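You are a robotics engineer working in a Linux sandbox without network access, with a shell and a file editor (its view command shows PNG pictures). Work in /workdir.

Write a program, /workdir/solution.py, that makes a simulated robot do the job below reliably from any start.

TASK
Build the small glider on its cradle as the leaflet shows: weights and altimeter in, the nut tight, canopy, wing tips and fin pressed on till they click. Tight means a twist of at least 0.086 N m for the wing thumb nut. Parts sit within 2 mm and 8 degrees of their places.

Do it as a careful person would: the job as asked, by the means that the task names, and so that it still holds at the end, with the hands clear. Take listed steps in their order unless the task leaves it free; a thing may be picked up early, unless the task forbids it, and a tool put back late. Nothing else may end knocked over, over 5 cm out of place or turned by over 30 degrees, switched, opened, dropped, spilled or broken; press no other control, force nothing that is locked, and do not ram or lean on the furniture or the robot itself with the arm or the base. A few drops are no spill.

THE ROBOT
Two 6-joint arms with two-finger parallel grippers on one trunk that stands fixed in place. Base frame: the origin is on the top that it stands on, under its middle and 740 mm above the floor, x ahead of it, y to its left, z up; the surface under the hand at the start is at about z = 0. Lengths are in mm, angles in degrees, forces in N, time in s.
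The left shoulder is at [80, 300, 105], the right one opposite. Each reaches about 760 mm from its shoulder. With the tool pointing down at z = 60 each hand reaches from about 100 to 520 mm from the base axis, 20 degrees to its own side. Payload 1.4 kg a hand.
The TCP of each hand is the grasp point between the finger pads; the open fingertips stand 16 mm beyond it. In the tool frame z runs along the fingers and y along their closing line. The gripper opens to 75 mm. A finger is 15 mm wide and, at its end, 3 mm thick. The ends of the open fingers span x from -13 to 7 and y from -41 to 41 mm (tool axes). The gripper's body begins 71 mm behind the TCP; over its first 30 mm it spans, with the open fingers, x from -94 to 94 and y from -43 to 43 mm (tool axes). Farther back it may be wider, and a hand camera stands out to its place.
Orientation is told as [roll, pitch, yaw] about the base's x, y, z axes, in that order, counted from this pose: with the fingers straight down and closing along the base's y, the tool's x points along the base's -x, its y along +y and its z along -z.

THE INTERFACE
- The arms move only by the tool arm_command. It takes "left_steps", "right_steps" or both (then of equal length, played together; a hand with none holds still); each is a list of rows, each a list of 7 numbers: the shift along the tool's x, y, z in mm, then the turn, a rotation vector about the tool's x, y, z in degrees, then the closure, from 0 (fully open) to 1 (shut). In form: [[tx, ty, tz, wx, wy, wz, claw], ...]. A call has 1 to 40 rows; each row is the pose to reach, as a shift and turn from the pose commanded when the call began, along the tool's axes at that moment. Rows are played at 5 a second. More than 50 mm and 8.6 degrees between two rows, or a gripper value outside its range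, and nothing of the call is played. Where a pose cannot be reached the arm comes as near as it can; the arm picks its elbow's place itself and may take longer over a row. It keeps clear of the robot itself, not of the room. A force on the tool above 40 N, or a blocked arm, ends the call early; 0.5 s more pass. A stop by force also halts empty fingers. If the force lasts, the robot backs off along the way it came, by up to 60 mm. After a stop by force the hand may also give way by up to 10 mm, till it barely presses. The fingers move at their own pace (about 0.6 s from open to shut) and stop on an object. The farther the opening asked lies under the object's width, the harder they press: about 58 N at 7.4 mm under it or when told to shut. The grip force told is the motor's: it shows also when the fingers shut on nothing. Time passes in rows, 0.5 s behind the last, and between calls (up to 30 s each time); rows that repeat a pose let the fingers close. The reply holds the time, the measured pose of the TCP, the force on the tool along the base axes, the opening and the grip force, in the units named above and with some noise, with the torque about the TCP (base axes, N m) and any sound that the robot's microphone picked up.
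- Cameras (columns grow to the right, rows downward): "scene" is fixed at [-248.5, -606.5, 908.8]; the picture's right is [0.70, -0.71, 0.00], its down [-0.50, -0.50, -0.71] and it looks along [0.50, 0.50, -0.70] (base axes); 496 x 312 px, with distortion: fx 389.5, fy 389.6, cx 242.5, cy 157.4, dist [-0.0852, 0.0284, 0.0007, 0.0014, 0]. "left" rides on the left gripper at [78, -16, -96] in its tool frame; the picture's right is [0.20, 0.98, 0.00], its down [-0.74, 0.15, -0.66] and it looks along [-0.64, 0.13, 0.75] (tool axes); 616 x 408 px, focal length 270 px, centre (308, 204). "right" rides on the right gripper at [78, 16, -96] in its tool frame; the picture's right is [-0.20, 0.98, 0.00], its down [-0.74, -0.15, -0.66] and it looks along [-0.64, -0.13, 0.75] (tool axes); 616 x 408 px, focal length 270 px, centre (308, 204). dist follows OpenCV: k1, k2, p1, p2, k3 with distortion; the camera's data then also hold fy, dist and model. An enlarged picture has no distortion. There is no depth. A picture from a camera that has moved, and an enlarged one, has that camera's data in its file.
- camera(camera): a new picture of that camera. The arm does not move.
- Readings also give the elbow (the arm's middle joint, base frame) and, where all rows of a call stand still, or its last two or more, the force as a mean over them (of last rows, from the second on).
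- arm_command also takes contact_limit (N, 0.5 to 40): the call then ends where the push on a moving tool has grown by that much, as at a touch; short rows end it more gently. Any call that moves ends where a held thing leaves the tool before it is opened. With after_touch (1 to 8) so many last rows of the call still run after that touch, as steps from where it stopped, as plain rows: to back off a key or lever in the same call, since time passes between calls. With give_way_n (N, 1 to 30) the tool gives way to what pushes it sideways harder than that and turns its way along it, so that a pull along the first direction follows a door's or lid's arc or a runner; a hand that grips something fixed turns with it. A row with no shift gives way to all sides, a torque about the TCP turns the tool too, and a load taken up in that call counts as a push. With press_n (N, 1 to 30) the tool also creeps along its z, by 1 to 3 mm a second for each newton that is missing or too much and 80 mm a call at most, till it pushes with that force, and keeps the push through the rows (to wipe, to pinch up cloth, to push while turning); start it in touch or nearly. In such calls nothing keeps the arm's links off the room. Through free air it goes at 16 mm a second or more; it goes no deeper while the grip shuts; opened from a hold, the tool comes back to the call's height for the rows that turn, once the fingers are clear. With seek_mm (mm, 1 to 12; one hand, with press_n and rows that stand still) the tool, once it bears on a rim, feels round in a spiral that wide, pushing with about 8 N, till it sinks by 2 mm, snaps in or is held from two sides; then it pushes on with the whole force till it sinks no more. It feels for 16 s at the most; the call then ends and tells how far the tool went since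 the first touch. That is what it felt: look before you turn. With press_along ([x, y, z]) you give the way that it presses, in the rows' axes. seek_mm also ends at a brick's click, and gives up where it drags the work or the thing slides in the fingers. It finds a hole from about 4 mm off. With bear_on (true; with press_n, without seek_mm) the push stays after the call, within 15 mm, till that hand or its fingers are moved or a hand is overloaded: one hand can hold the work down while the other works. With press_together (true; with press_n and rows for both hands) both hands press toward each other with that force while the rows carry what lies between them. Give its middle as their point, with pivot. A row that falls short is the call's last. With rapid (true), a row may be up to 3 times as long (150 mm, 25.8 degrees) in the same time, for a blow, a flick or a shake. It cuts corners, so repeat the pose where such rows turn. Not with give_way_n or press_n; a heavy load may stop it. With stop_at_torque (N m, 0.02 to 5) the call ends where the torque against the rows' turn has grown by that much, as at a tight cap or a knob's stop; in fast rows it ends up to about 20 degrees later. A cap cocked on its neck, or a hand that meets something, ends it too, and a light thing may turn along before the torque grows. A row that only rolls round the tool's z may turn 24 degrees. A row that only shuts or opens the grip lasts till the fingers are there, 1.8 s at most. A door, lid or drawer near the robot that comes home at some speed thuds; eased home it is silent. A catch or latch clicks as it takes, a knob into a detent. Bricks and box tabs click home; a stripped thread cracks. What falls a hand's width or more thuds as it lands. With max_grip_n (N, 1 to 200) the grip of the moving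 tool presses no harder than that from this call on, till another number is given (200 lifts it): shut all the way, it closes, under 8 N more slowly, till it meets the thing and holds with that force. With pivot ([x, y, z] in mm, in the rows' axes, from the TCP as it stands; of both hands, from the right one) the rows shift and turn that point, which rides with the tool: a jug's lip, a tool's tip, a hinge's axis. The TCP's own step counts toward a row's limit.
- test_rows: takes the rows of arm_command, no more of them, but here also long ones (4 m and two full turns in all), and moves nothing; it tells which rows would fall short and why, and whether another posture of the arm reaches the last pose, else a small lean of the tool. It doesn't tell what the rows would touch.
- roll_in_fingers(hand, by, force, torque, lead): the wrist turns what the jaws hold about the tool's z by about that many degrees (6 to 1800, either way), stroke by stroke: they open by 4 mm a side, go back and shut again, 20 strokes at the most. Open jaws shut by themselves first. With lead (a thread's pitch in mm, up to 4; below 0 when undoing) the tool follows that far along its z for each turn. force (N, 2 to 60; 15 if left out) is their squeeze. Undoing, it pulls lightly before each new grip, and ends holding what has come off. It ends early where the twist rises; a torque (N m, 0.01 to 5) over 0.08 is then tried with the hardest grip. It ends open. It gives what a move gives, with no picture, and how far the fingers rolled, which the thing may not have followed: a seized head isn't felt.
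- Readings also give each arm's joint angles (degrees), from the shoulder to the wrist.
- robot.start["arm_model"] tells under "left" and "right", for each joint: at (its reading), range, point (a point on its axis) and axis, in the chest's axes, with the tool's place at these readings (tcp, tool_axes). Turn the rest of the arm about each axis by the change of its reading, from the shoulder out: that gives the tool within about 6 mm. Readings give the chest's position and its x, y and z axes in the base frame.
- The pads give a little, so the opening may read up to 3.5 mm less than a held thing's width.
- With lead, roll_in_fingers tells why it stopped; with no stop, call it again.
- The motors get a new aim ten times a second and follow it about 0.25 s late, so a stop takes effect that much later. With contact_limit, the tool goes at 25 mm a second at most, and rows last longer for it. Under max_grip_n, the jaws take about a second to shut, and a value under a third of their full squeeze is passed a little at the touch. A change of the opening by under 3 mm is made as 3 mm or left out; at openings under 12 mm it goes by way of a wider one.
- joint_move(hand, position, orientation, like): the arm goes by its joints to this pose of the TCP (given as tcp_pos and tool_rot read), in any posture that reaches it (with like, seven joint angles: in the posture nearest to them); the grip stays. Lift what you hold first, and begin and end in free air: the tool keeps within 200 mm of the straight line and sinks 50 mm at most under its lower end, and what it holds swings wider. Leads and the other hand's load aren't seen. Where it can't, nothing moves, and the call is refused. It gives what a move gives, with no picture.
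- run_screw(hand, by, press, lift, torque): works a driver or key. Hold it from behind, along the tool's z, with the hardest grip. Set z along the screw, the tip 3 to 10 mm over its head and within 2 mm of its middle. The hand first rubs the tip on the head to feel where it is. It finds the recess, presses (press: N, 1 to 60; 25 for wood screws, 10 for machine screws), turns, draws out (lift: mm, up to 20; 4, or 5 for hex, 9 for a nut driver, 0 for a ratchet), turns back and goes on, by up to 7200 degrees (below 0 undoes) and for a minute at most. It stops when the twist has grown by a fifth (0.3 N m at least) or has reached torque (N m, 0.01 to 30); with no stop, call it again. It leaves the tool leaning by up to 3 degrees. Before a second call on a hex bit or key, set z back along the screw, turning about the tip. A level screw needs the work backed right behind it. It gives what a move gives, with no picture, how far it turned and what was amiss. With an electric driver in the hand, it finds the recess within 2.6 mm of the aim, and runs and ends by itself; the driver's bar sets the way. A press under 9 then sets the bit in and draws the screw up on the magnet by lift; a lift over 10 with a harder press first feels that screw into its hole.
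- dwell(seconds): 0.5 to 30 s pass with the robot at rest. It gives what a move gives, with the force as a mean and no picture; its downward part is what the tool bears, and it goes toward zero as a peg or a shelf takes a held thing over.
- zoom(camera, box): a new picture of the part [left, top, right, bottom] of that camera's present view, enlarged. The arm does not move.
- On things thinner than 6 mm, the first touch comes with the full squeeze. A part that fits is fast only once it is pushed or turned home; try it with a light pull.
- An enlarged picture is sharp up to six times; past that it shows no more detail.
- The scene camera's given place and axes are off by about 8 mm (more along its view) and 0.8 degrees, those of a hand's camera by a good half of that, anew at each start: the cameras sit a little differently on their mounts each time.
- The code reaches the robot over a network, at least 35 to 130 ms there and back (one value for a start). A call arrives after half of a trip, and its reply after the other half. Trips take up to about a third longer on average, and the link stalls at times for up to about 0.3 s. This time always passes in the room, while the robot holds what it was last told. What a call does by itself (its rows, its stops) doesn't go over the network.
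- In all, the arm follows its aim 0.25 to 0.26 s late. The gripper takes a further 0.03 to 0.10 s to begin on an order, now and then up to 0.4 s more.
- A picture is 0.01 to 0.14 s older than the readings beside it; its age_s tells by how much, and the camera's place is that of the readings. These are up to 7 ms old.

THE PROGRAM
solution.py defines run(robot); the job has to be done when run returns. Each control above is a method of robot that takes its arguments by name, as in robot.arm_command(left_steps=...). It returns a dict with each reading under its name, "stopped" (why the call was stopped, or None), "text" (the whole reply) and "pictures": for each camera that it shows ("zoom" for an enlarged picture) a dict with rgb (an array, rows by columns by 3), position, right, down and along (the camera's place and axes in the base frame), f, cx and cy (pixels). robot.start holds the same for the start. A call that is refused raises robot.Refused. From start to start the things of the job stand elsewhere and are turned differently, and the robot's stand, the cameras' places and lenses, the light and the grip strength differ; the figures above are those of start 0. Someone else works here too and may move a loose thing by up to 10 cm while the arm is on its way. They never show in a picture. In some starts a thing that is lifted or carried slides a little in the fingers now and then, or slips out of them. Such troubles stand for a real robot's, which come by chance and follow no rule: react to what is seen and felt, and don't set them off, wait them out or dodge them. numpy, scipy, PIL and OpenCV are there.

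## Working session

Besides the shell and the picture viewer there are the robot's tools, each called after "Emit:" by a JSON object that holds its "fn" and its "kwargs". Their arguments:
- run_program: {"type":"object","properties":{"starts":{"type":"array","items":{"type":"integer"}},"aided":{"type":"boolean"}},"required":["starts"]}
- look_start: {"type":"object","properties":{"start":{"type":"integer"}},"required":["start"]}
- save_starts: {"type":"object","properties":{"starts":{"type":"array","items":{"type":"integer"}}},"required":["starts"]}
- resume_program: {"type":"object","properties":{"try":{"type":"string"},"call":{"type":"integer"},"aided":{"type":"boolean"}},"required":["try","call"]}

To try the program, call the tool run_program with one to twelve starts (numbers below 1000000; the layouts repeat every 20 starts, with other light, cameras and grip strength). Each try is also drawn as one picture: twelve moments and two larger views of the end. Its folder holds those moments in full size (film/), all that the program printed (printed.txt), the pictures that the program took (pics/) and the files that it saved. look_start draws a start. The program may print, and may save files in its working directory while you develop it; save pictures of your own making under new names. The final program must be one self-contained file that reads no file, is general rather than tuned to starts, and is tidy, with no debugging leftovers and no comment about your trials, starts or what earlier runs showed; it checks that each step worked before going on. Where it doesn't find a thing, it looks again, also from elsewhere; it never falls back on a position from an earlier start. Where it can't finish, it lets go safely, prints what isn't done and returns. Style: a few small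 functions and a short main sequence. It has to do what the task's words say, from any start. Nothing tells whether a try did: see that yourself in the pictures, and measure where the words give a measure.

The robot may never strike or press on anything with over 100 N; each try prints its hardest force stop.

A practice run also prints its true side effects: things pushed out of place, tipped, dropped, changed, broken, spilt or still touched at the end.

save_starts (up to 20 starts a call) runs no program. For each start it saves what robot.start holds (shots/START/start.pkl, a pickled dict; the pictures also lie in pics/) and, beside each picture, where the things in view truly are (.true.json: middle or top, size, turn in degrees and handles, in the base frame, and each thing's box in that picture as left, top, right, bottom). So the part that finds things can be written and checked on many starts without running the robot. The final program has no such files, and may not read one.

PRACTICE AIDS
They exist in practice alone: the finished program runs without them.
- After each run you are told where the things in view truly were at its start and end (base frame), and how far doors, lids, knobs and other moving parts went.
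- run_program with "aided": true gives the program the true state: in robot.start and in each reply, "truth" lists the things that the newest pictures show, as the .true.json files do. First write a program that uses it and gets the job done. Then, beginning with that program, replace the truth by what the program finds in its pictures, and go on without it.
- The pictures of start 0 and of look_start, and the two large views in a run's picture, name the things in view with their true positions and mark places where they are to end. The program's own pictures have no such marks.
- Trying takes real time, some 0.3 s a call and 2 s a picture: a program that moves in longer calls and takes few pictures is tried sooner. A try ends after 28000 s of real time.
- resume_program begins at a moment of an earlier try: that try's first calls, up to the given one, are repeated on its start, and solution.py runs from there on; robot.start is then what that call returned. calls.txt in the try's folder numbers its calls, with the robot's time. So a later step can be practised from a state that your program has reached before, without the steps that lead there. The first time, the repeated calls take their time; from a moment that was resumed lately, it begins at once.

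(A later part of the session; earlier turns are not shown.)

```bash
cd /workdir; cat src/c_pic.py src/d_arm.py
```

```text
# ---------------------------------------------------------------------------------------------------------- pictures

class Picture:
    def __init__(self, data, grey=None):
        self.f, self.centre = data["f"], np.array([data["cx"], data["cy"]]) - 0.5
        self.read = frame(data["position"], data["right"], data["down"], data["along"])
        self.rgb, self.size = data["rgb"], np.array(data["rgb"].shape[1::-1])
        smooth = cv2.GaussianBlur(self.rgb.astype(np.float32), (0, 0), 0.7)
        self.log = np.log(smooth + 30)
        self.grey = self.white_balance(smooth) if grey is None else grey
        hue, saturation, value = cv2.split(cv2.cvtColor(smooth / self.grey, cv2.COLOR_RGB2HSV))
        masks = [np.ones_like(hue)] * 3 + [np.clip((0.75 - value) / 0.2, 0, 1)]
        for middle, width, least in HUES.values():
            off = abs((hue - middle + 180) % 360 - 180)
            masks.append(np.clip((width - off) / 6 + 0.5, 0, 1) * np.clip((saturation - least) / 0.15 + 0.5, 0, 1) * (value > 0.15))
        self.masks = np.array(masks)

    @staticmethod
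    def white_balance(smooth):
        pixels = smooth[::4, ::4].reshape(-1, 3)
        top = pixels.max(1)
        dull = (pixels.min(1) > 0.6 * top) & (top >= np.percentile(top, 40))
        return np.median(pixels[dull] if dull.any() else pixels, axis=0) + 1

    def project(self, points):
        return points[..., :2] / np.maximum(points[..., 2:], 1.0) * self.f + self.centre

    def ray(self, uv):
        return unit(np.r_[(uv - self.centre) / self.f, 1])

    def inside(self, uv, border=4):
        return ((uv > border) & (uv < self.size - 1 - border)).all(-1)

    def lookup(self, maps, colour, uv):
        u, v = np.moveaxis(np.clip(np.rint(uv), 0, self.size - 1).astype(int), -1, 0)
        return maps[colour, v, u]

    def silhouette(self, solids, T):
        """The pixels that solids cover at a pose in the camera's frame."""
        canvas = np.zeros(self.size[::-1], np.uint8)
        for solid in solids:
            corners = apply(T, solid.corners)
            ahead, behind = corners[corners[:, 2] > 8], corners[corners[:, 2] <= 8, None]
            if len(ahead):
                cuts = ahead + (behind - ahead) * (8 - ahead[:, 2:]) / (behind[..., 2:] - ahead[:, 2:])
                corners = np.vstack([ahead, *cuts])
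                hull = cv2.convexHull(np.clip(self.project(corners) * 8, -1e6, 1e6).round().astype(np.int32))
                cv2.fillConvexPoly(canvas, hull, 1, shift=3)
        return canvas

    def edges_near(self, uv, normal, colour, reach):
        """Offsets and strengths of the picture's edges along each normal."""
        steps = np.arange(-reach - 2, reach + 3.0)
        line = uv[:, None] + steps[:, None] * normal[:, None]
        across = normal[:, None, ::-1] * [1, -1]
        profile = sum(cv2.remap(self.log, (line + k * across).astype(np.float32), None, cv2.INTER_LINEAR,
                                borderMode=cv2.BORDER_REPLICATE) for k in (-1.5, 0, 1.5)) / 3
        slope = norm(profile[:, 2:] - profile[:, :-2], axis=2)
        before, here, after = slope[:, :-2], slope[:, 1:-1], slope[:, 2:]
        offset = steps[2:-2] + np.clip((after - before) / np.maximum(2 * (2 * here - before - after), 1e-6), -0.5, 0.5)
        strength = np.maximum(here - 0.035, 0)
        strength = strength / (strength + 0.1) * ((here > before) & (here >= after))
        own = self.lookup(self.masks, colour[:, None], line[:, 2:-2] - 2.5 * normal[:, None])
        return offset, strength * (0.2 + 0.8 * own)


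def visible_edges(picture, camera, shape, T, blockers, spacing=6):
    """Samples of a shape's visible edges. 'pull' tells how a shift of each moves it across its edge in the picture."""
    s = shape.outline((inv(T) @ camera)[:3, 3], spacing / picture.f)
    local, view = s["point"], inv(camera) @ T
    s["point"], s["seen"] = apply(T, local), apply(view, local)
    s["uv"] = picture.project(s["seen"])
    keep = np.flatnonzero((s["seen"][:, 2] > 30) & (s["seen"][:, 2] < 650) & picture.inside(s["uv"]))
    for other, U, margin in [(shape, T, -0.15), *blockers]:
        if len(keep):
            V = inv(U)
            keep = keep[~other.hides((V @ camera)[:3, 3], apply(V, s["point"][keep]), margin)]
    s = {key: values[keep] for key, values in s.items()}
    along, out = (picture.project(s["seen"] + 0.2 * s[key] @ view[:3, :3].T) - s["uv"] for key in ("along", "out"))
    normal = unit(along[:, ::-1] * [1, -1])
    s["normal"] = normal * np.where((normal * out).sum(1) < 0, -1, 1)[:, None]
    s["scale"] = picture.f / s["seen"][:, 2]
    deeper = -(s["normal"] * s["seen"][:, :2]).sum(1) / s["seen"][:, 2]
    s["pull"] = np.c_[s["normal"], deeper] * s["scale"][:, None] @ camera[:3, :3].T
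    return s


def sensitivity(samples, T):
    """How a step of the pose T moves the samples across their edges."""
    return np.c_[samples["pull"], np.radians(np.cross(samples["point"] - T[:3, 3], samples["pull"]))]


def match(offset, strength, expected, sigma):
    """A soft choice among the edges on each normal: their mean offset, and how sure that match is."""
    weight = strength * np.exp(-0.5 * ((offset - expected[:, None]) / sigma[:, None]) ** 2)
    total = weight.sum(1)
    return (weight * offset).sum(1) / (total + 1e-12), total / (total + 0.15)


def hunt(picture, camera, covariance, points, colours):
    """The camera pose, drawn from a wide prior, that puts the points on the borders of their colours."""
    borders = np.zeros_like(picture.masks)
    for colour in np.unique(colours):
        mask = cv2.medianBlur((picture.masks[colour] > 0.5).astype(np.uint8), 3)
        borders[colour] = sum(cv2.distanceTransform(m, cv2.DIST_L2, 3) for m in (mask, 1 - mask))
    random, mean, prior = np.random.default_rng(0), STILL, inv(covariance)
    chosen = random.permutation(len(points))[:250]
    points, colours = points[chosen], colours[chosen]
    for count, cap in zip((6000, 2000, 1500, *[800] * 7), (40, 30, 25, 20, 15, 12, 9, 7, 5, 4)):
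        steps = random.multivariate_normal(mean, covariance, count)
        uv = picture.project(apply(inv(nudged(camera, steps)), points))
        cost = np.minimum(picture.lookup(borders, colours, uv) / cap, 1)
        shaded = (picture.lookup(picture.masks, COLOURS.index("dark"), uv) > 0.5) & (colours != COLOURS.index("dark"))
        cost = np.where(picture.inside(uv), np.where(shaded, np.minimum(cost, 0.7), cost), 0.7).mean(1)
        best = steps[np.argsort(cost + 0.002 * (steps @ prior * steps).sum(1))[:50]]
        mean, covariance = best[:25].mean(0), 1.3 * np.cov(best.T) + 0.03 * covariance
    return nudged(camera, mean)


def fit(pictures, camera, covariance, things, blockers, levels, start=None, held=None, places=None):
    """Fits the camera's pose and the things' poses to the edges in pictures taken from one place.

    The held thing and the blockers ride with the camera. The last unknown lets the held thing look a little swollen or
    shrunk, which would else be taken for its distance. Returns the camera's pose and covariance, and the things' poses.
    """
    count = 7 + 6 * len(things)
    prior = block_diag(inv(covariance), *[thing.firmness for thing in things], 1 / 0.3 ** 2)
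    x = np.zeros(count)
    x[:6] = 0 if start is None else step_between(camera, start)
    for k, (thing, T) in enumerate(zip(things, places or ()), 1):
        x[6 * k:6 * k + 6] = step_between(thing.pose, camera @ inv(start) @ T if thing is held else T)

    def poses():
        eye = nudged(camera, x[:6])
        ride = eye @ inv(camera)
        return eye, ride, [(ride if t is held else np.eye(4)) @ nudged(t.pose, d) for t, d in zip(things, x[6:-1].reshape(-1, 6))]

    for level in levels:
        eye, ride, places = poses()
        batches, x[-1] = [], 0
        for picture, (k, thing) in itertools.product(pictures, enumerate(things)):
            others = [(t.shape, T, 0.0) for t, T in zip(things, places) if t is not thing]
            s = visible_edges(picture, eye, thing.shape, places[k], others + [(b, ride @ U, m) for b, U, m in blockers])
            if len(s["uv"]):
                J = np.zeros((len(s["uv"]), count))
                J[:, :6], J[:, 6 + 6 * k:12 + 6 * k] = -sensitivity(s, eye) * (thing is not held), sensitivity(s, places[k])
                J[:, -1] = s["scale"] * s["rim"] * (thing is held)
                sigma = np.clip(level * s["scale"], 0.8, 12)
                edges = picture.edges_near(s["uv"], s["normal"], s["colour"], int(2.5 * sigma.max()) + 1)
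                batches.append((J, *edges, sigma, sigma ** 2 + (0.3 * s["scale"]) ** 2))
        change, hessian = np.zeros(count), prior
        for _ in range(5):
            hessian, gradient = prior.copy(), -prior @ x
            for J, offset, strength, sigma, variance in batches:
                residual, sure = match(offset, strength, J @ change, sigma)
                hessian += J.T @ (J * (sure / variance)[:, None])
                gradient += J.T @ (residual * sure / variance)
            change = np.linalg.solve(hessian, gradient)
        x += change
    eye, _, places = poses()
    return eye, inv(hessian)[:6, :6], places


def agreement(pictures, camera, shape, T, blockers):
    """The share of a shape's outline that the pictures show where it should be, and the number of samples."""
    found = []
    for picture in pictures:
        s = visible_edges(picture, camera, shape, T, blockers, spacing=3)
        if len(s["uv"]):
            sigma = np.maximum(0.4 * s["scale"], 1.0)
            offset, strength = picture.edges_near(s["uv"], s["normal"], s["colour"], int(2 * sigma.max()) + 1)
            near = (strength * (abs(offset) < 1.5 * sigma[:, None])).max(1)
            found += list(np.minimum(near / 0.35, 1)[s["rim"]])
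    return np.mean(found or [0.0]), len(found)


# ---------------------------------------------------------------------------------------------------------- the arms

SHOULDER, UPPER_ARM, FOREARM, FOREARM_BEND, WRIST = 20.0, 264.0, 252.25, 13.76, 74.0
TOOL = pose(turn=180 * Y) @ pose((44, 0, 166.3))
LOWEST, HIGHEST = np.array([-145, -88, 22, -88, 2, -118]), np.array([145, 118, 175, 88, 178, 118])
STIFFNESS = np.radians([80, 80, 80, 10, 10, 10]) * 1000  # N mm per degree
FRICTION = np.array([0.25, 0.7, 0.55, 0.3, 0.5, 0.4])  # by how much each joint trails its aim
SHAKE = np.array([0.6, 0, 1, -1, 1, 0.8])  # frees the joints from their friction while the tool nearly keeps its place
OPEN = 75.0
FINGERTIP = np.array([5.0, 0, 16])


def forward(q):
    """The tool's pose for joint angles, from the arm's base axis at the height of its shoulder."""
    slopes = np.radians(np.cumsum(q[..., 1:4], -1) - [0, FOREARM_BEND, 0])
    links = np.array([UPPER_ARM, FOREARM, WRIST])
    wrist = np.multiply.outer(SHOULDER + np.sin(slopes) @ links, X) + np.multiply.outer(np.cos(slopes) @ links, Z)
    pitch = np.multiply.outer(q[..., 1:4].sum(-1) - 180, Y)
    return turned(Z, q[..., 0]) @ pose(wrist, pitch) @ turned(X, 90 - q[..., 4]) @ turned(Z, -q[..., 5]) @ TOOL


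def inverse(T):
    """The joint angles for a pose of the tool; not numbers where the arm is too short."""
    W = T @ inv(TOOL)
    bearing = np.degrees(np.arctan2(W[..., 1, 3], W[..., 0, 3]))
    W = turned(Z, -bearing) @ W
    pitch = np.arctan2(W[..., 0, 2], W[..., 2, 2])
    roll, yaw = np.arcsin(np.clip(-W[..., 1, 2], -1, 1)), np.arctan2(W[..., 1, 0], W[..., 1, 1])
    r, z = W[..., 0, 3] - SHOULDER + WRIST * np.sin(pitch), W[..., 2, 3] + WRIST * np.cos(pitch)
    cosine = (r * r + z * z - UPPER_ARM ** 2 - FOREARM ** 2) / (2 * UPPER_ARM * FOREARM)
    bend = np.arccos(np.where(abs(cosine) < 1, cosine, np.nan))
    shoulder = np.degrees(np.arctan2(r, z) - np.arctan2(FOREARM * np.sin(bend), UPPER_ARM + FOREARM * np.cos(bend)))
    elbow = np.degrees(bend) + FOREARM_BEND
    return np.stack([bearing, shoulder, elbow, 180 + np.degrees(pitch) - shoulder - elbow,
                     90 - np.degrees(roll), -np.degrees(yaw)], -1)


def joint_room(q):
    """How far the joints are from their nearest stop."""
    return np.nan_to_num(np.minimum(q - LOWEST, HIGHEST - q).min(-1), nan=-99)


def as_pose(step):
    return pose(step[..., :3], step[..., 3:])


class Calibration:
    """A Kalman filter on what lies between an arm's readings and the truth on the board."""
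    OFFSETS, SAG, STAND, FLANGE, LOCAL = slice(0, 6), slice(6, 10), slice(10, 16), slice(16, 22), slice(22, 28)
    LOCAL_SPREAD = spread(0.8, 0.3)

    def __init__(self, stand, stand_spread):
        self.x = np.zeros(28)
        self.x[self.STAND] = stand
        self.P = np.diag(np.r_[[2.5] * 6, [2] * 4, stand_spread, spread(1.5, 0.5), self.LOCAL_SPREAD] ** 2)
        self.last = np.zeros(6)

    @classmethod
    def bending(cls, q, x):
        slopes = np.sin(np.radians(np.cumsum(q[..., 1:4], -1) - [0, FOREARM_BEND, 0]))
        loads = np.stack([0.6 * slopes[..., 0] + 0.4 * slopes[..., 1], slopes[..., 1] - 1 + 0.3 * slopes[..., 2],
                          slopes[..., 2], np.cos(np.radians(q[..., 4]))], -1)
        return x[..., cls.OFFSETS] + (x[..., cls.SAG] * loads) @ np.eye(6)[1:5]

    def tool(self, q, x=None):
        x = self.x if x is None else x
        return as_pose(x[..., self.STAND]) @ forward(q + self.bending(q, x)) @ as_pose(x[..., self.FLANGE] + x[..., self.LOCAL])

    def joints(self, T):
        q = inverse(inv(as_pose(self.x[self.STAND])) @ T @ inv(as_pose(self.x[self.FLANGE] + self.x[self.LOCAL])))
        return q - self.bending(q - self.bending(q, self.x), self.x)

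    def jacobian(self, q, mount):
        return step_between(self.tool(q) @ mount, self.tool(q, self.x + 0.01 * np.eye(28)) @ mount).T / 0.01

    def predict(self, q, mount):
        """The camera's pose and its covariance. The local error is forgotten as the arm moves on."""
        keep = np.ones(28)
        keep[self.LOCAL] = kept = 0.95 * np.exp(-norm(q - self.last) / 25)
        self.x, self.P, self.last = self.x * keep, self.P * np.outer(keep, keep), q
        self.P[self.LOCAL, self.LOCAL] += np.diag((1 - kept ** 2) * self.LOCAL_SPREAD ** 2)
        H = self.jacobian(q, mount)
        return self.tool(q) @ mount, H @ self.P @ H.T

    def correct(self, q, mount, camera, covariance):
        start = self.x
        for _ in range(3):
            H = self.jacobian(q, mount)
            S = H @ self.P @ H.T
            gain = self.P @ H.T @ inv(S)
            self.x = start + gain @ (step_between(self.tool(q) @ mount, camera) + H @ (self.x - start))
        self.P = self.P - gain @ (S - covariance) @ gain.T


class Arm:
    def __init__(self, robot, side, sounds):
        self.robot, self.side, self.sounds, self.sign = robot, side, sounds, 1 if side == "left" else -1
        model = robot.start["arm_model"][side]
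        self.base = pose(np.r_[model["point"][0][:2], model["point"][1][2]] + robot.start["chest position"])
        self.calibration = self.grey = None
        self.held = self.width = None
        self.ideal = self.anchor = self.grip = None  # its pose in the tool's frame: as planned, since it last slid, as last seen
        self.origin = self.relay = None  # where it came from, and where it is to be put down
        self.lead = np.zeros(6)  # by how much the aim has to lead the joints, against their load
        self.opening = OPEN
        self.take_in(robot.start)
        self.aim = self.haven = self.q  # the commanded joint angles, now and when the hand was last in free air
        self.mount = inv(self.base @ self.read) @ Picture(robot.start["pictures"][side]).read

    def take_in(self, reply):
        self.reply = reply
        self.sounds.append(reply.get("heard") or "")
        turn = Rotation.from_euler("xyz", reply[self.side + "_tool_rot"], degrees=True).as_rotvec(degrees=True)
        self.read = inv(self.base) @ pose(reply[self.side + "_tcp_pos"], turn) @ turned(Y, 180)
        self.q = inverse(self.read)
        self.gap, self.force = reply[self.side + "_finger_gap"], np.array(reply[self.side + "_force"])

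    @property
    def tool(self):
        return self.calibration.tool(self.q)

    @property
    def stand(self):
        return self.calibration.x[Calibration.STAND][:3]

    def joints(self, T):
        return self.calibration.joints(T)

    def room(self, T):
        """How far the arm stays from its joints' stops and from itself at a pose of the tool; not on the other's ground."""
        q, T = self.joints(T), inv(as_pose(self.calibration.x[Calibration.STAND])) @ T
        bearing, slope = np.radians(q[..., 0]), np.radians(q[..., 1])
        outward = np.multiply.outer(np.cos(bearing), X) + np.multiply.outer(np.sin(bearing), Y)
        shoulder = SHOULDER * outward
        elbow = shoulder + UPPER_ARM * (np.sin(slope)[..., None] * outward + np.cos(slope)[..., None] * Z)
        camera, body = T[..., :3, :] @ self.mount[:, 3], T[..., :3, :] @ [-44, 0, -90, 1]
        gaps = off_line(camera, -105 * Z, 0 * Z) - 90, off_line(camera, shoulder, elbow) - 55, off_line(body, shoulder, elbow) - 136
        return np.where(-self.sign * T[..., 1, 3] < 470, np.fmin(joint_room(q), np.min(gaps, 0) / 2), -99)

    def jump(self, q):
        """Goes by the joints, which also makes the commanded pose known."""
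        T = self.base @ forward(q) @ turned(Y, 180)
        angles = Rotation.from_matrix(T[:3, :3]).as_euler("xyz", degrees=True)
        self.take_in(self.robot.joint_move(hand=self.side, position=T[:3, 3].tolist(), orientation=angles.tolist()))
        self.aim = q

    def play(self, path, opening=None, **options):
        """Commands the joint angles of the path, a row for each."""
        self.opening = self.opening if opening is None else opening
        path = np.array(path)
        if joint_room(path).min() < -1:
            raise Setback("the arm cannot reach there")
        starts = np.vstack([self.aim, path[:-1]])
        steps = step_between(forward(starts), forward(path))
        counts = np.maximum(norm(steps[:, :3], axis=1) / 47, norm(steps[:, 3:], axis=1) / 8.2).astype(int) + 1
        path = np.vstack([np.linspace(a, b, count + 1)[1:] for a, b, count in zip(starts, path, counts)])
        for first in range(0, len(path), 20):
            rows = step_between(np.eye(4), inv(forward(self.aim)) @ forward(path[first:first + 20]))
            rows = np.c_[rows, np.full(len(rows), 1 - self.opening / OPEN)]
            self.take_in(self.robot.arm_command(**{self.side + "_steps": rows.tolist()}, **options))
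            self.aim = path[first + len(rows) - 1]
            if self.reply["stopped"] or "out of reach" in self.reply["text"]:
                self.aim = self.q
                raise Setback(self.reply["stopped"] or "the arm fell short")

    def route(self, *points, pace=1.0):
        """Rows from the present aim through the given joint angles, eased in and out."""
        points = np.array([self.aim, *points])
        fine = np.vstack([np.linspace(a, b, 12) for a, b in zip(points, points[1:])])
        steps = step_between(forward(fine[:-1]), forward(fine[1:]))
        way = np.r_[0, np.cumsum(np.maximum(norm(steps[:, :3], axis=1) / 40, norm(steps[:, 3:], axis=1) / 7.5) + 1e-6)] / pace
        speeds = np.minimum(np.minimum(ramp := np.arange(1, int(way[-1]) + 4), ramp[::-1]) / 2.5, 1)
        marks = np.cumsum(speeds) / speeds.sum() * way[-1]
        return np.transpose([np.interp(marks, way, angles) for angles in fine.T])

    @property
    def clicked(self):
        """Whether a part has been heard to snap home, and not to pop off again."""
        heard = " ".join(self.sounds)
        return max(heard.rfind("snap"), heard.rfind("click")) > heard.rfind("pop")

    def square(self, thing, grip, centred=False):
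        """Takes it that the thing lies flat between the pads, as near to the grip as that allows."""
        thing.pose = self.tool @ nudged(self.ideal, step_between(self.ideal, grip) * [1, not centred, 1, 0, 1, 0])
        thing.heading = np.degrees(np.arctan2(-self.tool[0, 1], self.tool[1, 1]))

    def holds(self, width):
        return max(width - 4.5, 0.4) < self.gap < width + 2.5

    def fingers(self, tool, margin):
        parts = [(shape, tool @ pose(side * self.gap / 2 * Y), margin) for side, shape in FINGERS.items()]
        return parts + [(HAND_BODY, tool, margin)]
```

```bash
cd /workdir; cat src/e_see.py src/f_plan.py
```

```text
# ------------------------------------------------------------------------------------------------------------ seeing

@dataclass
class View:
    arm: Arm
    pictures: list
    camera: np.ndarray
    hand: list  # the parts of the hands, which hide things


def grown(mask, pixels):
    return cv2.dilate(mask, np.ones((2 * pixels + 1,) * 2, np.uint8))


def alike(a, b):
    return a in (b, "printed") or (a in HUES and b in HUES and abs(HUES[a][0] - HUES[b][0]) < HUES[a][1] + HUES[b][1] + 2)


def cover(thing, T, view, picture, evidence):
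    """How well the thing at the pose T covers the pixels of its colour, 1 at best."""
    silhouette = picture.silhouette(thing.coloured, inv(view.camera) @ T)
    area = silhouette.sum() + 1.0
    inside, around = evidence[silhouette > 0], evidence[grown(silhouette, int(area ** 0.5 / 5) + 1) > silhouette]
    return (inside.sum() - (around > 0).sum()) / max((inside != 0).sum(), 0.5 * area)


class Bench:
    """What is known of the things on the table, and how the hand cameras keep it up to date."""

    def __init__(self, robot):
        self.robot = robot
        self.sounds = []
        self.failures = []  # poses of the tool at which a grasp went wrong
        self.arms = [Arm(robot, side, self.sounds) for side in ("left", "right")]
        self.fixtures, self.parts = make_kit()
        self.canopy, self.wing, self.nut = (self.parts[k] for k in (3, 4, 6))

    def other(self, arm):
        return self.arms[arm is self.arms[0]]

    def holder(self, thing):
        return next((arm for arm in self.arms if arm.held is thing), None)

    def known(self, *but):
        return [thing for thing in self.fixtures + self.parts if thing.pose is not None and thing not in but]

    def blockers(self, view, thing):
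        return view.hand + [(other.shape, other.pose, 0.0) for other in self.known(thing)]

    def photo(self, arm):
        picture = Picture(self.robot.camera(camera=arm.side)["pictures"][arm.side], arm.grey)
        arm.grey = picture.grey
        return picture

    def zoom(self, arm, wide, camera, point, width):
        """An enlarged picture of so many mm round the point."""
        seen = inv(camera)[:3] @ np.r_[point, 1]
        half = wide.size / 2 * np.clip(width * wide.f / max(seen[2], 1) / wide.size[1], 1 / 6, 0.9)
        middle = np.clip(wide.project(seen), half, wide.size - half)
        box = np.r_[middle - half, middle + half].astype(int).tolist()
        return Picture(self.robot.zoom(camera=arm.side, box=box)["pictures"]["zoom"], wide.grey)

    def look(self, arm, *details):
        """Takes a picture, and one more of each detail (point, width); corrects the arm's and the things' poses."""
        arm.take_in(self.robot.dwell(seconds=0.5))
        pictures = [self.photo(arm)]
        camera, covariance = arm.calibration.predict(arm.q, arm.mount)
        other = self.other(arm)
        beyond = other.fingers(other.tool, 2.5) if other.calibration else []
        hand = arm.fingers(arm.tool, 2.5) + beyond
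        things = self.known(other.held)
        if arm.held:
            arm.square(arm.held, arm.anchor)
        doubt = np.sqrt(np.diag(covariance) @ spread(1, 3 ** 2) / 3)
        eye = hunt(pictures[0], camera, covariance, *self.landmarks(camera, arm)) if doubt > 5 else camera
        levels = [level for level in (5, 3) if level < 2 * doubt] + [1.6, 0.8]
        eye, posterior, places = fit(pictures, camera, covariance, things, hand, levels, eye, arm.held)
        pictures += [self.zoom(arm, pictures[0], eye, *detail) for detail in details]
        if details:
            eye, posterior, places = fit(pictures, camera, covariance, things, hand, (1.0, 0.5, 0.25), eye, arm.held, places)
        view = View(arm, pictures, eye, arm.fingers(eye @ inv(arm.mount), 2.5) + beyond)
        if arm.held:
            k = things.index(arm.held)
            places[k] = self.after_slide(view, arm.held, places[k])
        shares = [agreement(pictures, eye, thing.shape, T, view.hand + [(t.shape, U, 0.0) for t, U in zip(things, places) if t is not thing])
                  for thing, T in zip(things, places)]
        view.shares = dict(zip(things, shares))
        share, count = np.array([s for thing, s in view.shares.items() if thing in self.fixtures or (s[0] > 0.3 and thing is not arm.held)]).T
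        view.trust = share @ count / (count.sum() + 10)
        if view.trust > 0.55:
            arm.calibration.correct(arm.q, arm.mount, eye, posterior)
        for thing, T, (share, count) in zip(things, places, shares):
            if share > 0.5 and count > 15 and thing is arm.held:
                arm.grip = arm.mount @ inv(eye) @ T
                thing.pose = arm.tool @ arm.grip
                if norm(step_between(arm.anchor, arm.grip) * spread(1, 0.5)) > 1.5:
                    arm.anchor = arm.grip
            elif share > 0.5 and count > 15 and view.trust > 0.55:
                thing.pose = T
        return view

    def after_slide(self, view, thing, T):
        """The pose of a held thing that fits the view clearly better than T, if it has slid in the fingers."""
        blockers = self.blockers(view, thing)
        share = agreement(view.pictures, view.camera, thing.shape, T, blockers)[0]
        for start in (pose(), raised(pose(), -4)) if share < 0.7 else ():
            guess = Thing("guess", thing.shape, start @ T, SLID, heading=thing.heading)
            U = fit(view.pictures, view.camera, 1e-6 * np.eye(6), [guess], blockers, (3, 2, 1, 0.5), held=guess)[2][0]
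            better, count = agreement(view.pictures, view.camera, thing.shape, U, blockers)
            note("slide?", round(share, 2), round(better, 2), count, step_between(T, U).round(1))
            if better > share + 0.15 and count > 30:
                return U
        return T

    def landmarks(self, camera, arm):
        """Points on the outlines of the brightly coloured things, and their colours."""
        points, colours = [], []
        for thing in self.known(arm.held):
            eye = (inv(thing.pose) @ camera)[:3, 3]
            s = thing.shape.outline(eye, 0.015)
            keep = s["rim"] & (s["colour"] >= COLOURS.index("red")) & (s["colour"] != COLOURS.index("tan"))
            keep &= ~thing.shape.hides(eye, s["point"] + 1.5 * s["out"] + 60 * unit(s["point"] - eye), 0)
            points.append(apply(thing.pose, s["point"][keep]))
            colours.append(s["colour"][keep])
        return np.vstack(points), np.concatenate(colours)

    def calibrate_mount(self, arm):
        """Finds where the camera truly sits on the hand from the outlines of the open fingers."""
        pictures = [self.photo(arm), Picture(self.robot.start["pictures"][arm.side])]
        covariance = np.diag(spread(5, 0.4) ** 2)
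        fingers = [Thing("finger", shape, pose(side * OPEN / 2 * Y), STILL) for side, shape in FINGERS.items()]
        points = np.vstack([visible_edges(pictures[0], arm.mount, t.shape, t.pose, [])["point"] for t in fingers])
        starts = [hunt(picture, arm.mount, covariance, points, np.full(len(points), COLOURS.index("dark"))) for picture in pictures]
        mounts = [fit(pictures, arm.mount, covariance, fingers, [], (1.5, 1, 0.5, 0.3, 0.3), start)[0] for start in starts]
        arm.mount = max(mounts, key=lambda mount: sum(agreement(pictures, mount, t.shape, t.pose, [])[0] for t in fingers))

    def evidence(self, view, picture, thing):
        """For each pixel: 1 where it has the thing's colour, 0 where other things may hide it, -1 elsewhere."""
        hidden, confusing = np.zeros((2, *picture.size[::-1]), np.uint8)
        for shape, T, margin in self.blockers(view, thing):
            hidden |= picture.silhouette(shape.solids, inv(view.camera) @ T)
            confusing |= picture.silhouette([s for s in shape.solids if margin or alike(s.colour, thing.colour)], inv(view.camera) @ T)
        blur = int(picture.f / 250) + 1
        own = (picture.masks[COLOURS.index(thing.colour)] > 0.5) & (grown(confusing, blur + 1) == 0)
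        own = cv2.morphologyEx(own.astype(np.uint8), cv2.MORPH_CLOSE, np.ones((blur + 1, blur + 1)))
        cv2.drawContours(own, cv2.findContours(own, cv2.RETR_EXTERNAL, cv2.CHAIN_APPROX_SIMPLE)[0], -1, 1, -1)
        return np.where(own, 1, np.where(grown(hidden, blur + 1), 0, -1)).astype(np.float32)

    def blobs(self, view, picture, evidence, thing):
        """The places of the patches that could be the thing, the likeliest first."""
        found = []
        size = np.sort(thing.shape.high - thing.shape.low)
        _, _, stats, middles = cv2.connectedComponentsWithStats((evidence > 0).astype(np.uint8))
        for area, uv in zip(stats[1:, cv2.CC_STAT_AREA], middles[1:]):
            place = self.on_floor(view, picture, uv, size[0] / 2)
            depth = (place - view.camera[:3, 3]) @ view.camera[:3, 2]
            share = area * (depth / picture.f) ** 2 / (size[1] * size[2])
            if area > 15 and 40 < depth < 550 and 0.15 < share < 2.5 and -450 < place[0] < 330 and -500 < place[1] < 600:
                found.append((abs(np.log(share)), place))
        return [place for _, place in sorted(found, key=lambda entry: entry[0])]

    @staticmethod
    def on_floor(view, picture, uv, height):
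        eye, ray = view.camera[:3, 3], view.camera[:3, :3] @ picture.ray(uv)
        place = eye + ray * (BOARD_TOP + height - eye[2]) / min(ray[2], -0.01)
        return eye + ray * (floor_height(place) + height - eye[2]) / min(ray[2], -0.01)

    def matched(self, view, picture, small, thing, T):
        """The pose T, shifted along the floor to where its silhouette best fits the shrunk evidence; and how well."""
        middle = apply(T, thing.shape.middle[None])[0]
        stencil = cv2.resize(picture.silhouette(thing.coloured, inv(view.camera) @ T).astype(np.float32), None,
                             fx=0.25, fy=0.25, interpolation=cv2.INTER_AREA)
        reach = int(stencil.sum() ** 0.5 * 0.7) + 2
        _, best, _, where = cv2.minMaxLoc(cv2.matchTemplate(np.pad(small, reach), stencil, cv2.TM_CCORR))
        uv = picture.project(inv(view.camera)[:3] @ np.r_[middle, 1]) + 4 * (np.array(where) - reach)
        return best, pose(self.on_floor(view, picture, uv, middle[2] - floor_height(middle)) - middle) @ T

    def guesses(self, view, picture, evidence, thing, place):
        """The ways of lying on the floor near the place whose silhouettes fit best."""
        small = cv2.resize(evidence, None, fx=0.25, fy=0.25, interpolation=cv2.INTER_AREA)
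        scored = [(*self.matched(view, picture, small, thing, thing.lying(rest, place, yaw)), (k, yaw // 90))
                  for k, rest in enumerate(thing.rests) for yaw in thing.yaws(rest, 12)]
        kinds = {kind: T for _, T, kind in sorted(scored, key=lambda entry: entry[0])}
        poses = [self.matched(view, picture, small, thing, T)[1] for T in kinds.values()]
        return sorted(poses, key=lambda T: -cover(thing, T, view, picture, evidence))[:4]

    def perched(self, view, thing, T):
        """Poses that look like T from the camera, but in which the thing rests on other things."""
        eye, middle = view.camera[:3, 3], apply(T, thing.shape.middle[None])[0]
        poses = {}
        for lift in (5, 25, 50, 75):
            for _ in range(2):
                U = thing.settled(pose((eye - middle) * lift / (eye - middle)[2]) @ T, self.known(thing))
                lift = apply(U, thing.shape.middle[None])[0, 2] - middle[2]
            poses[round(lift / 2)] = U
        return [U for level, U in poses.items() if level > 0]

    def judge(self, sighting, thing, T, slack):
        """Fits a guessed pose to the picture. Tells its rank, how well it fits, how much of it is in view, and the pose."""
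        view, picture, _ = sighting
        blockers, guess = self.blockers(view, thing), Thing("guess", thing.shape, T, slack)
        levels = [level for level in (8, 4) if level < thing.shape.size / 20] + [2, 1, 0.5]
        T = fit([picture], view.camera, 1e-6 * np.eye(6), [guess], blockers, levels)[2][0]
        share, count = agreement([picture], view.camera, thing.shape, T, blockers)
        shown = count / max(agreement([picture], view.camera, thing.shape, T, [])[1], 1)
        quality = (cover(thing, T, *sighting) + share) / 2
        before = max(cover(thing, T, *thing.sighting), 0) if thing.sighting else 0
        likely = 0.03 * T[:3, 0] @ thing.facing + 0.04 * (abs(T[2, 2]) > 0.9) - 0.06 * (slack is PERCHED)
        return quality + before / 2 + likely, quality, shown, T

    def find(self, view, thing):
        """Searches a fresh view for the thing, lying anywhere. Tells how sure the find is, from 0 to 1."""
        wide = view.pictures[0]
        for place in self.blobs(view, wide, self.evidence(view, wide, thing), thing)[:3]:
            picture = self.zoom(view.arm, wide, view.camera, place, 1.3 * thing.shape.size + 15)
            sighting = view, picture, self.evidence(view, picture, thing)
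            guesses = self.guesses(*sighting, thing, place)
            scored = [self.judge(sighting, thing, T, FLAT) for T in guesses]
            if max(scored, key=lambda entry: entry[0])[1] < 0.88:
                scored += [self.judge(sighting, thing, U, PERCHED) for T in guesses for U in self.perched(view, thing, T)]
            _, quality, shown, T = max(scored, key=lambda entry: entry[0])
            note("find", thing.name, [np.round(s[:3], 2).tolist() for s in sorted(scored, key=lambda s: -s[0])[:3]], "flipped %.2f" % max([s[0] for s in scored if s[3][:3, 0] @ T[:3, 0] < 0] + [0]), step_between(pose(), T).round(1), picture=(view, picture, thing, T))
            if quality > 0.45:
                thing.pose, thing.slack, thing.sighting = T, LYING, sighting
                return min(quality, shown)
        return 0.0


# ---------------------------------------------------------------------------------------------------------- planning

def finger_skin(side):
    """Points on a finger's flank and rims, closer together at its tip."""
    fine, coarse = finger_hull(side).skin(4), finger_hull(side).skin(7)
    return np.vstack([fine[fine[:, 2] > -2], coarse[(coarse[:, 2] <= -2) & (abs(coarse[:, 1]) > 0.1)]])


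FINGER_SKIN = {side: finger_skin(side) for side in (1, -1)}
BODY_SKIN = np.vstack([solid.skin(spacing) for solid, spacing in zip(HAND_BODY.solids, (22, 36))])
CAMERA_SKIN = box((-15, 15), (-15, 15), (-28, 2), "dark").skin(14)
SPARE = 4.0  # between each open finger and the thing


def hand_points(arm, gap):
    """Points on the hand, and how far each should keep from things."""
    points = np.vstack([skin + side * gap / 2 * Y for side, skin in FINGER_SKIN.items()] + [BODY_SKIN, apply(arm.mount, CAMERA_SKIN)])
    return points, np.minimum(0.3 + 0.06 * (16 - points[:, 2]), 8)


def clearance(things, tools, points, margins, reach=12):
    """For each pose of the tool, how far its points stay beyond their margins from the floor and the things."""
    world = apply(tools, points)
    room = (world[..., 2] - floor_height(world) - margins).min(-1)
    low, high = world.min(-2) - reach - 8, world.max(-2) + reach + 8
    for thing in things:
        corners = apply(thing.pose, thing.shape.corners)
        near = np.flatnonzero((room > -7) & (low < corners.max(0)).all(-1) & (high > corners.min(0)).all(-1))
        distance = thing.shape.distance(apply(inv(thing.pose) @ tools[near], points), reach + 8)
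        room[near] = np.minimum(room[near], (distance - margins).min(-1) + thing.leeway)
    return np.minimum(room, reach)


def obscured(things, point, eyes):
    """From which of the eyes the things hide the point."""
    flat = eyes.reshape(-1, 3)
    hidden = [thing.shape.hides(inv(thing.pose)[:3] @ np.r_[point, 1], apply(inv(thing.pose), flat), 3) for thing in things]
    return np.any(hidden, 0).reshape(eyes.shape[:-1])


def headroom(bench, arm, tool):
    """How far over a pose the tool has to be to have nothing between its fingers."""
    heights = np.array([30, 45, 60, 75])
    return heights[np.argmax(clearance(bench.known(arm.held), raised(tool, heights), *hand_points(arm, 0)) > 5)]


def grasp_options(bench, arm, thing, T, rise, grasps=None):
    """For each grasp, the cost of having it on the thing at the pose T, and the best such pose of the tool."""
    grasps = grasps or thing.grasps
    tools = T @ thing.twins @ np.array([grasp.tool for grasp in grasps])[:, None]
    room = np.minimum(arm.room(tools), arm.room(raised(tools, rise)))
    cost = np.where((room > 3) & (tools[..., 2, 2] < -0.5), np.maximum(12 - room, 0) / 5 + 2 * (1 + tools[..., 2, 2]), np.inf)
    cost += 6 * tools[..., 2, 1] ** 2
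    for failure in bench.failures:
        cost += 3 * np.maximum(1 - norm(step_between(tools, failure) * spread(1, 0.5), axis=-1) / 20, 0) ** 0.5
    if norm((T - thing.goal)[:2, 3]) > 10:
        cost += 2 * obscured(bench.known(thing), apply(T, thing.shape.middle[None])[0], tools[..., :3, :] @ arm.mount[:, 3] + 15 * Z)
    widths = np.array([round(grasp.width / 3) * 3 for grasp in grasps])
    for width in np.unique(widths):
        chosen = np.isfinite(cost) & (widths == width)[:, None]
        free = np.min([clearance(bench.known(thing), raised(tools[chosen], h), *hand_points(arm, width + 5), 5) for h in (0, 22, 45)], 0)
        cost[chosen] += np.where(free > -5, (5 - free) / 4 - 2 * np.minimum(free - 1, 0), np.inf)
    return cost.min(1), tools[np.arange(len(grasps)), cost.argmin(1)]


def relay_places(bench, thing, count):
    """Poses on free patches of the board, so many for each way of lying, where the thing can be put down and taken anew."""
    things = bench.known(thing) + [Thing("wing to come", bench.wing.shape, bench.wing.goal)]
    spots = np.array(list(itertools.product(range(-170, 100, 15), range(-240, 250, 15), [0])))
    far = np.max([norm(spots - arm.stand, axis=1) for arm in bench.arms], 0)
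    overhead = np.min([t.shape.distance(apply(inv(t.pose), spots + 70 * Z), 70) for t in things], 0)
    merit = overhead - 0.25 * np.maximum(far - 400, 0) - 0.02 * far
    spots, merit = spots[np.argsort(-merit)[:120]], -np.sort(-merit)[:120]
    places = []
    for rest in thing.rests:
        for yaw in thing.yaws(rest, 20):
            tries = pose(spots) @ thing.lying(rest, np.zeros(3), yaw)
            skin = apply(tries, thing.shape.skin(16))
            skin = np.concatenate([skin + height * Z for height in range(9, 100, 15)], 1)
            free = np.min([t.shape.distance(apply(inv(t.pose), skin), 35).min(1) for t in things], 0)
            for _ in range(count):
                k = np.argmax(np.where(free > 8, merit + 2 * free, -999))
                places += [tries[k]] * int(free[k] > 8)
                free[norm(spots - spots[k], axis=1) < 70] = 0
    return places


def plan_carry(bench, thing, to_seat):
    """The arm, the grasp and the tool's pose to take the thing with, and where to put it down (None: on its seat)."""
    def options(T, rise):
        costs, tools = zip(*[grasp_options(bench, arm, thing, T, rise) for arm in bench.arms])
        return np.concatenate(costs), np.concatenate(tools)

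    own = np.array([grasp.cost for grasp in thing.grasps] * 2)
    first, tools = options(thing.pose, 30)
    rise = thing.entry - thing.drop + 18
    seating = np.min([options(raised(thing.tilted(tilt), thing.drop), rise)[0] + tilt / 4 for tilt in thing.tilts], 0)
    for count, fair in ((0, 6), (1, 20), (4, 0)):
        places = [None, *relay_places(bench, thing, count)] if count else [None]
        costs = np.array([seating] + [options(T, 30)[0] for T in places[1:]])
        to_go = np.r_[0, np.full(len(places) - 1, np.inf)]
        for _ in range(3):
            onward = (to_go[:, None] + costs).min(0) + own
            to_go = np.minimum(to_go, (costs + onward).min(1) + 4)
        total = to_go[:, None] + costs + own + first
        total[0] += 0 if to_seat else np.inf
        if total.min() < fair:
            break
    place, k = np.unravel_index(total.argmin(), total.shape)
    if np.isinf(total[place, k]):
        raise Setback("there is no way to grasp it")
    note("plan", thing.name, total.min().round(1), first[k].round(1), own[k].round(1), costs[place, k].round(1), seating.min().round(1), place)
    return bench.arms[k // len(thing.grasps)], thing.grasps[k % len(thing.grasps)], tools[k], places[place]


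def lifted(arm, q, height):
    """Joint angles that hold the tool so much higher: straight up where the arm reaches, else by the shoulder."""
    up = inverse(raised(forward(q), height))
    return up if joint_room(up) > 2 else q - np.eye(6)[1] * np.degrees(height / norm(forward(q)[:2, 3]))


def travel(bench, arm, goal, opening=None):
    """Goes to the joint angles by the lowest arch that keeps the hand and its load clear."""
    points, margins = hand_points(arm, arm.gap if opening is None else opening)
    if arm.held:
        load = apply(arm.grip, arm.held.shape.skin(9))
        points, margins = np.r_[points, load], np.r_[margins, 0.03 * norm(load, axis=1)]
    arches = []
    for up, down in sorted(itertools.product((0, 25, 50, 80, 120, 170), repeat=2), key=sum):
        way = [arm.aim, lifted(arm, arm.aim, up), lifted(arm, goal, down), goal]
        path = arm.route(*way[1:], pace=0.3)
        tools = arm.calibration.tool(path)
        from_ends = np.minimum(*[norm(step_between(tools, end) * spread(1, 2), axis=1) for end in tools[[0, -1]]])
        room = clearance(bench.known(arm.held), tools, points, margins, 16) - np.minimum(from_ends / 3, 16)
        if room[-1] < -6:
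            raise Setback("there is no room for the hand")
        lack = -np.minimum(room, 0) - np.minimum(arm.room(tools), 0)
        arches.append((norm(lack) if joint_room(path).min() > -1 else 999, way))
        if arches[-1][0] < 1:
            break
    lack, way = min(arches, key=lambda arch: round(arch[0]))
    note("travel", arm.side, len(arches), round(lack, 1))
    arm.play([*arm.route(*way[1:], pace=0.7 if arm.held else 1.0), goal, goal, goal], opening)
    arm.haven = goal


def viewpoint(bench, arm, point, distance, bearing=None, but=None):
    """Joint angles from which the camera sees the point beside the fingers, if it can be along the bearing."""
    yaws, leans = np.reshape(np.meshgrid(np.arange(0, 360, 15), np.arange(-45, 31, 15)), (2, -1))
    tools = turned(Z, yaws) @ turned(Y, leans + 180)
    rays = tools[:, :3, :3] @ unit(np.array([-0.3, 0.08 * arm.sign, 0.95]))
    eyes = point - distance * rays
    tools[:, :3, 3] = eyes - tools[:, :3, :3] @ arm.mount[:3, 3]
    q = arm.joints(tools)
    usable = (arm.room(tools) > 5) & (clearance(bench.known(arm.held), tools, *hand_points(arm, OPEN), 25) > 20)
    cost = np.where(usable, abs(q[:, 5]) / 90 + 3 * abs(rays[:, 2] + 0.8), np.inf)
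    if bearing is not None:
        cost += 4 * (1 - rays[:, :2] @ bearing[:2])
    cost += 5 * obscured(bench.known(but), point, eyes)
    return cost.min(), q[cost.argmin()]
```

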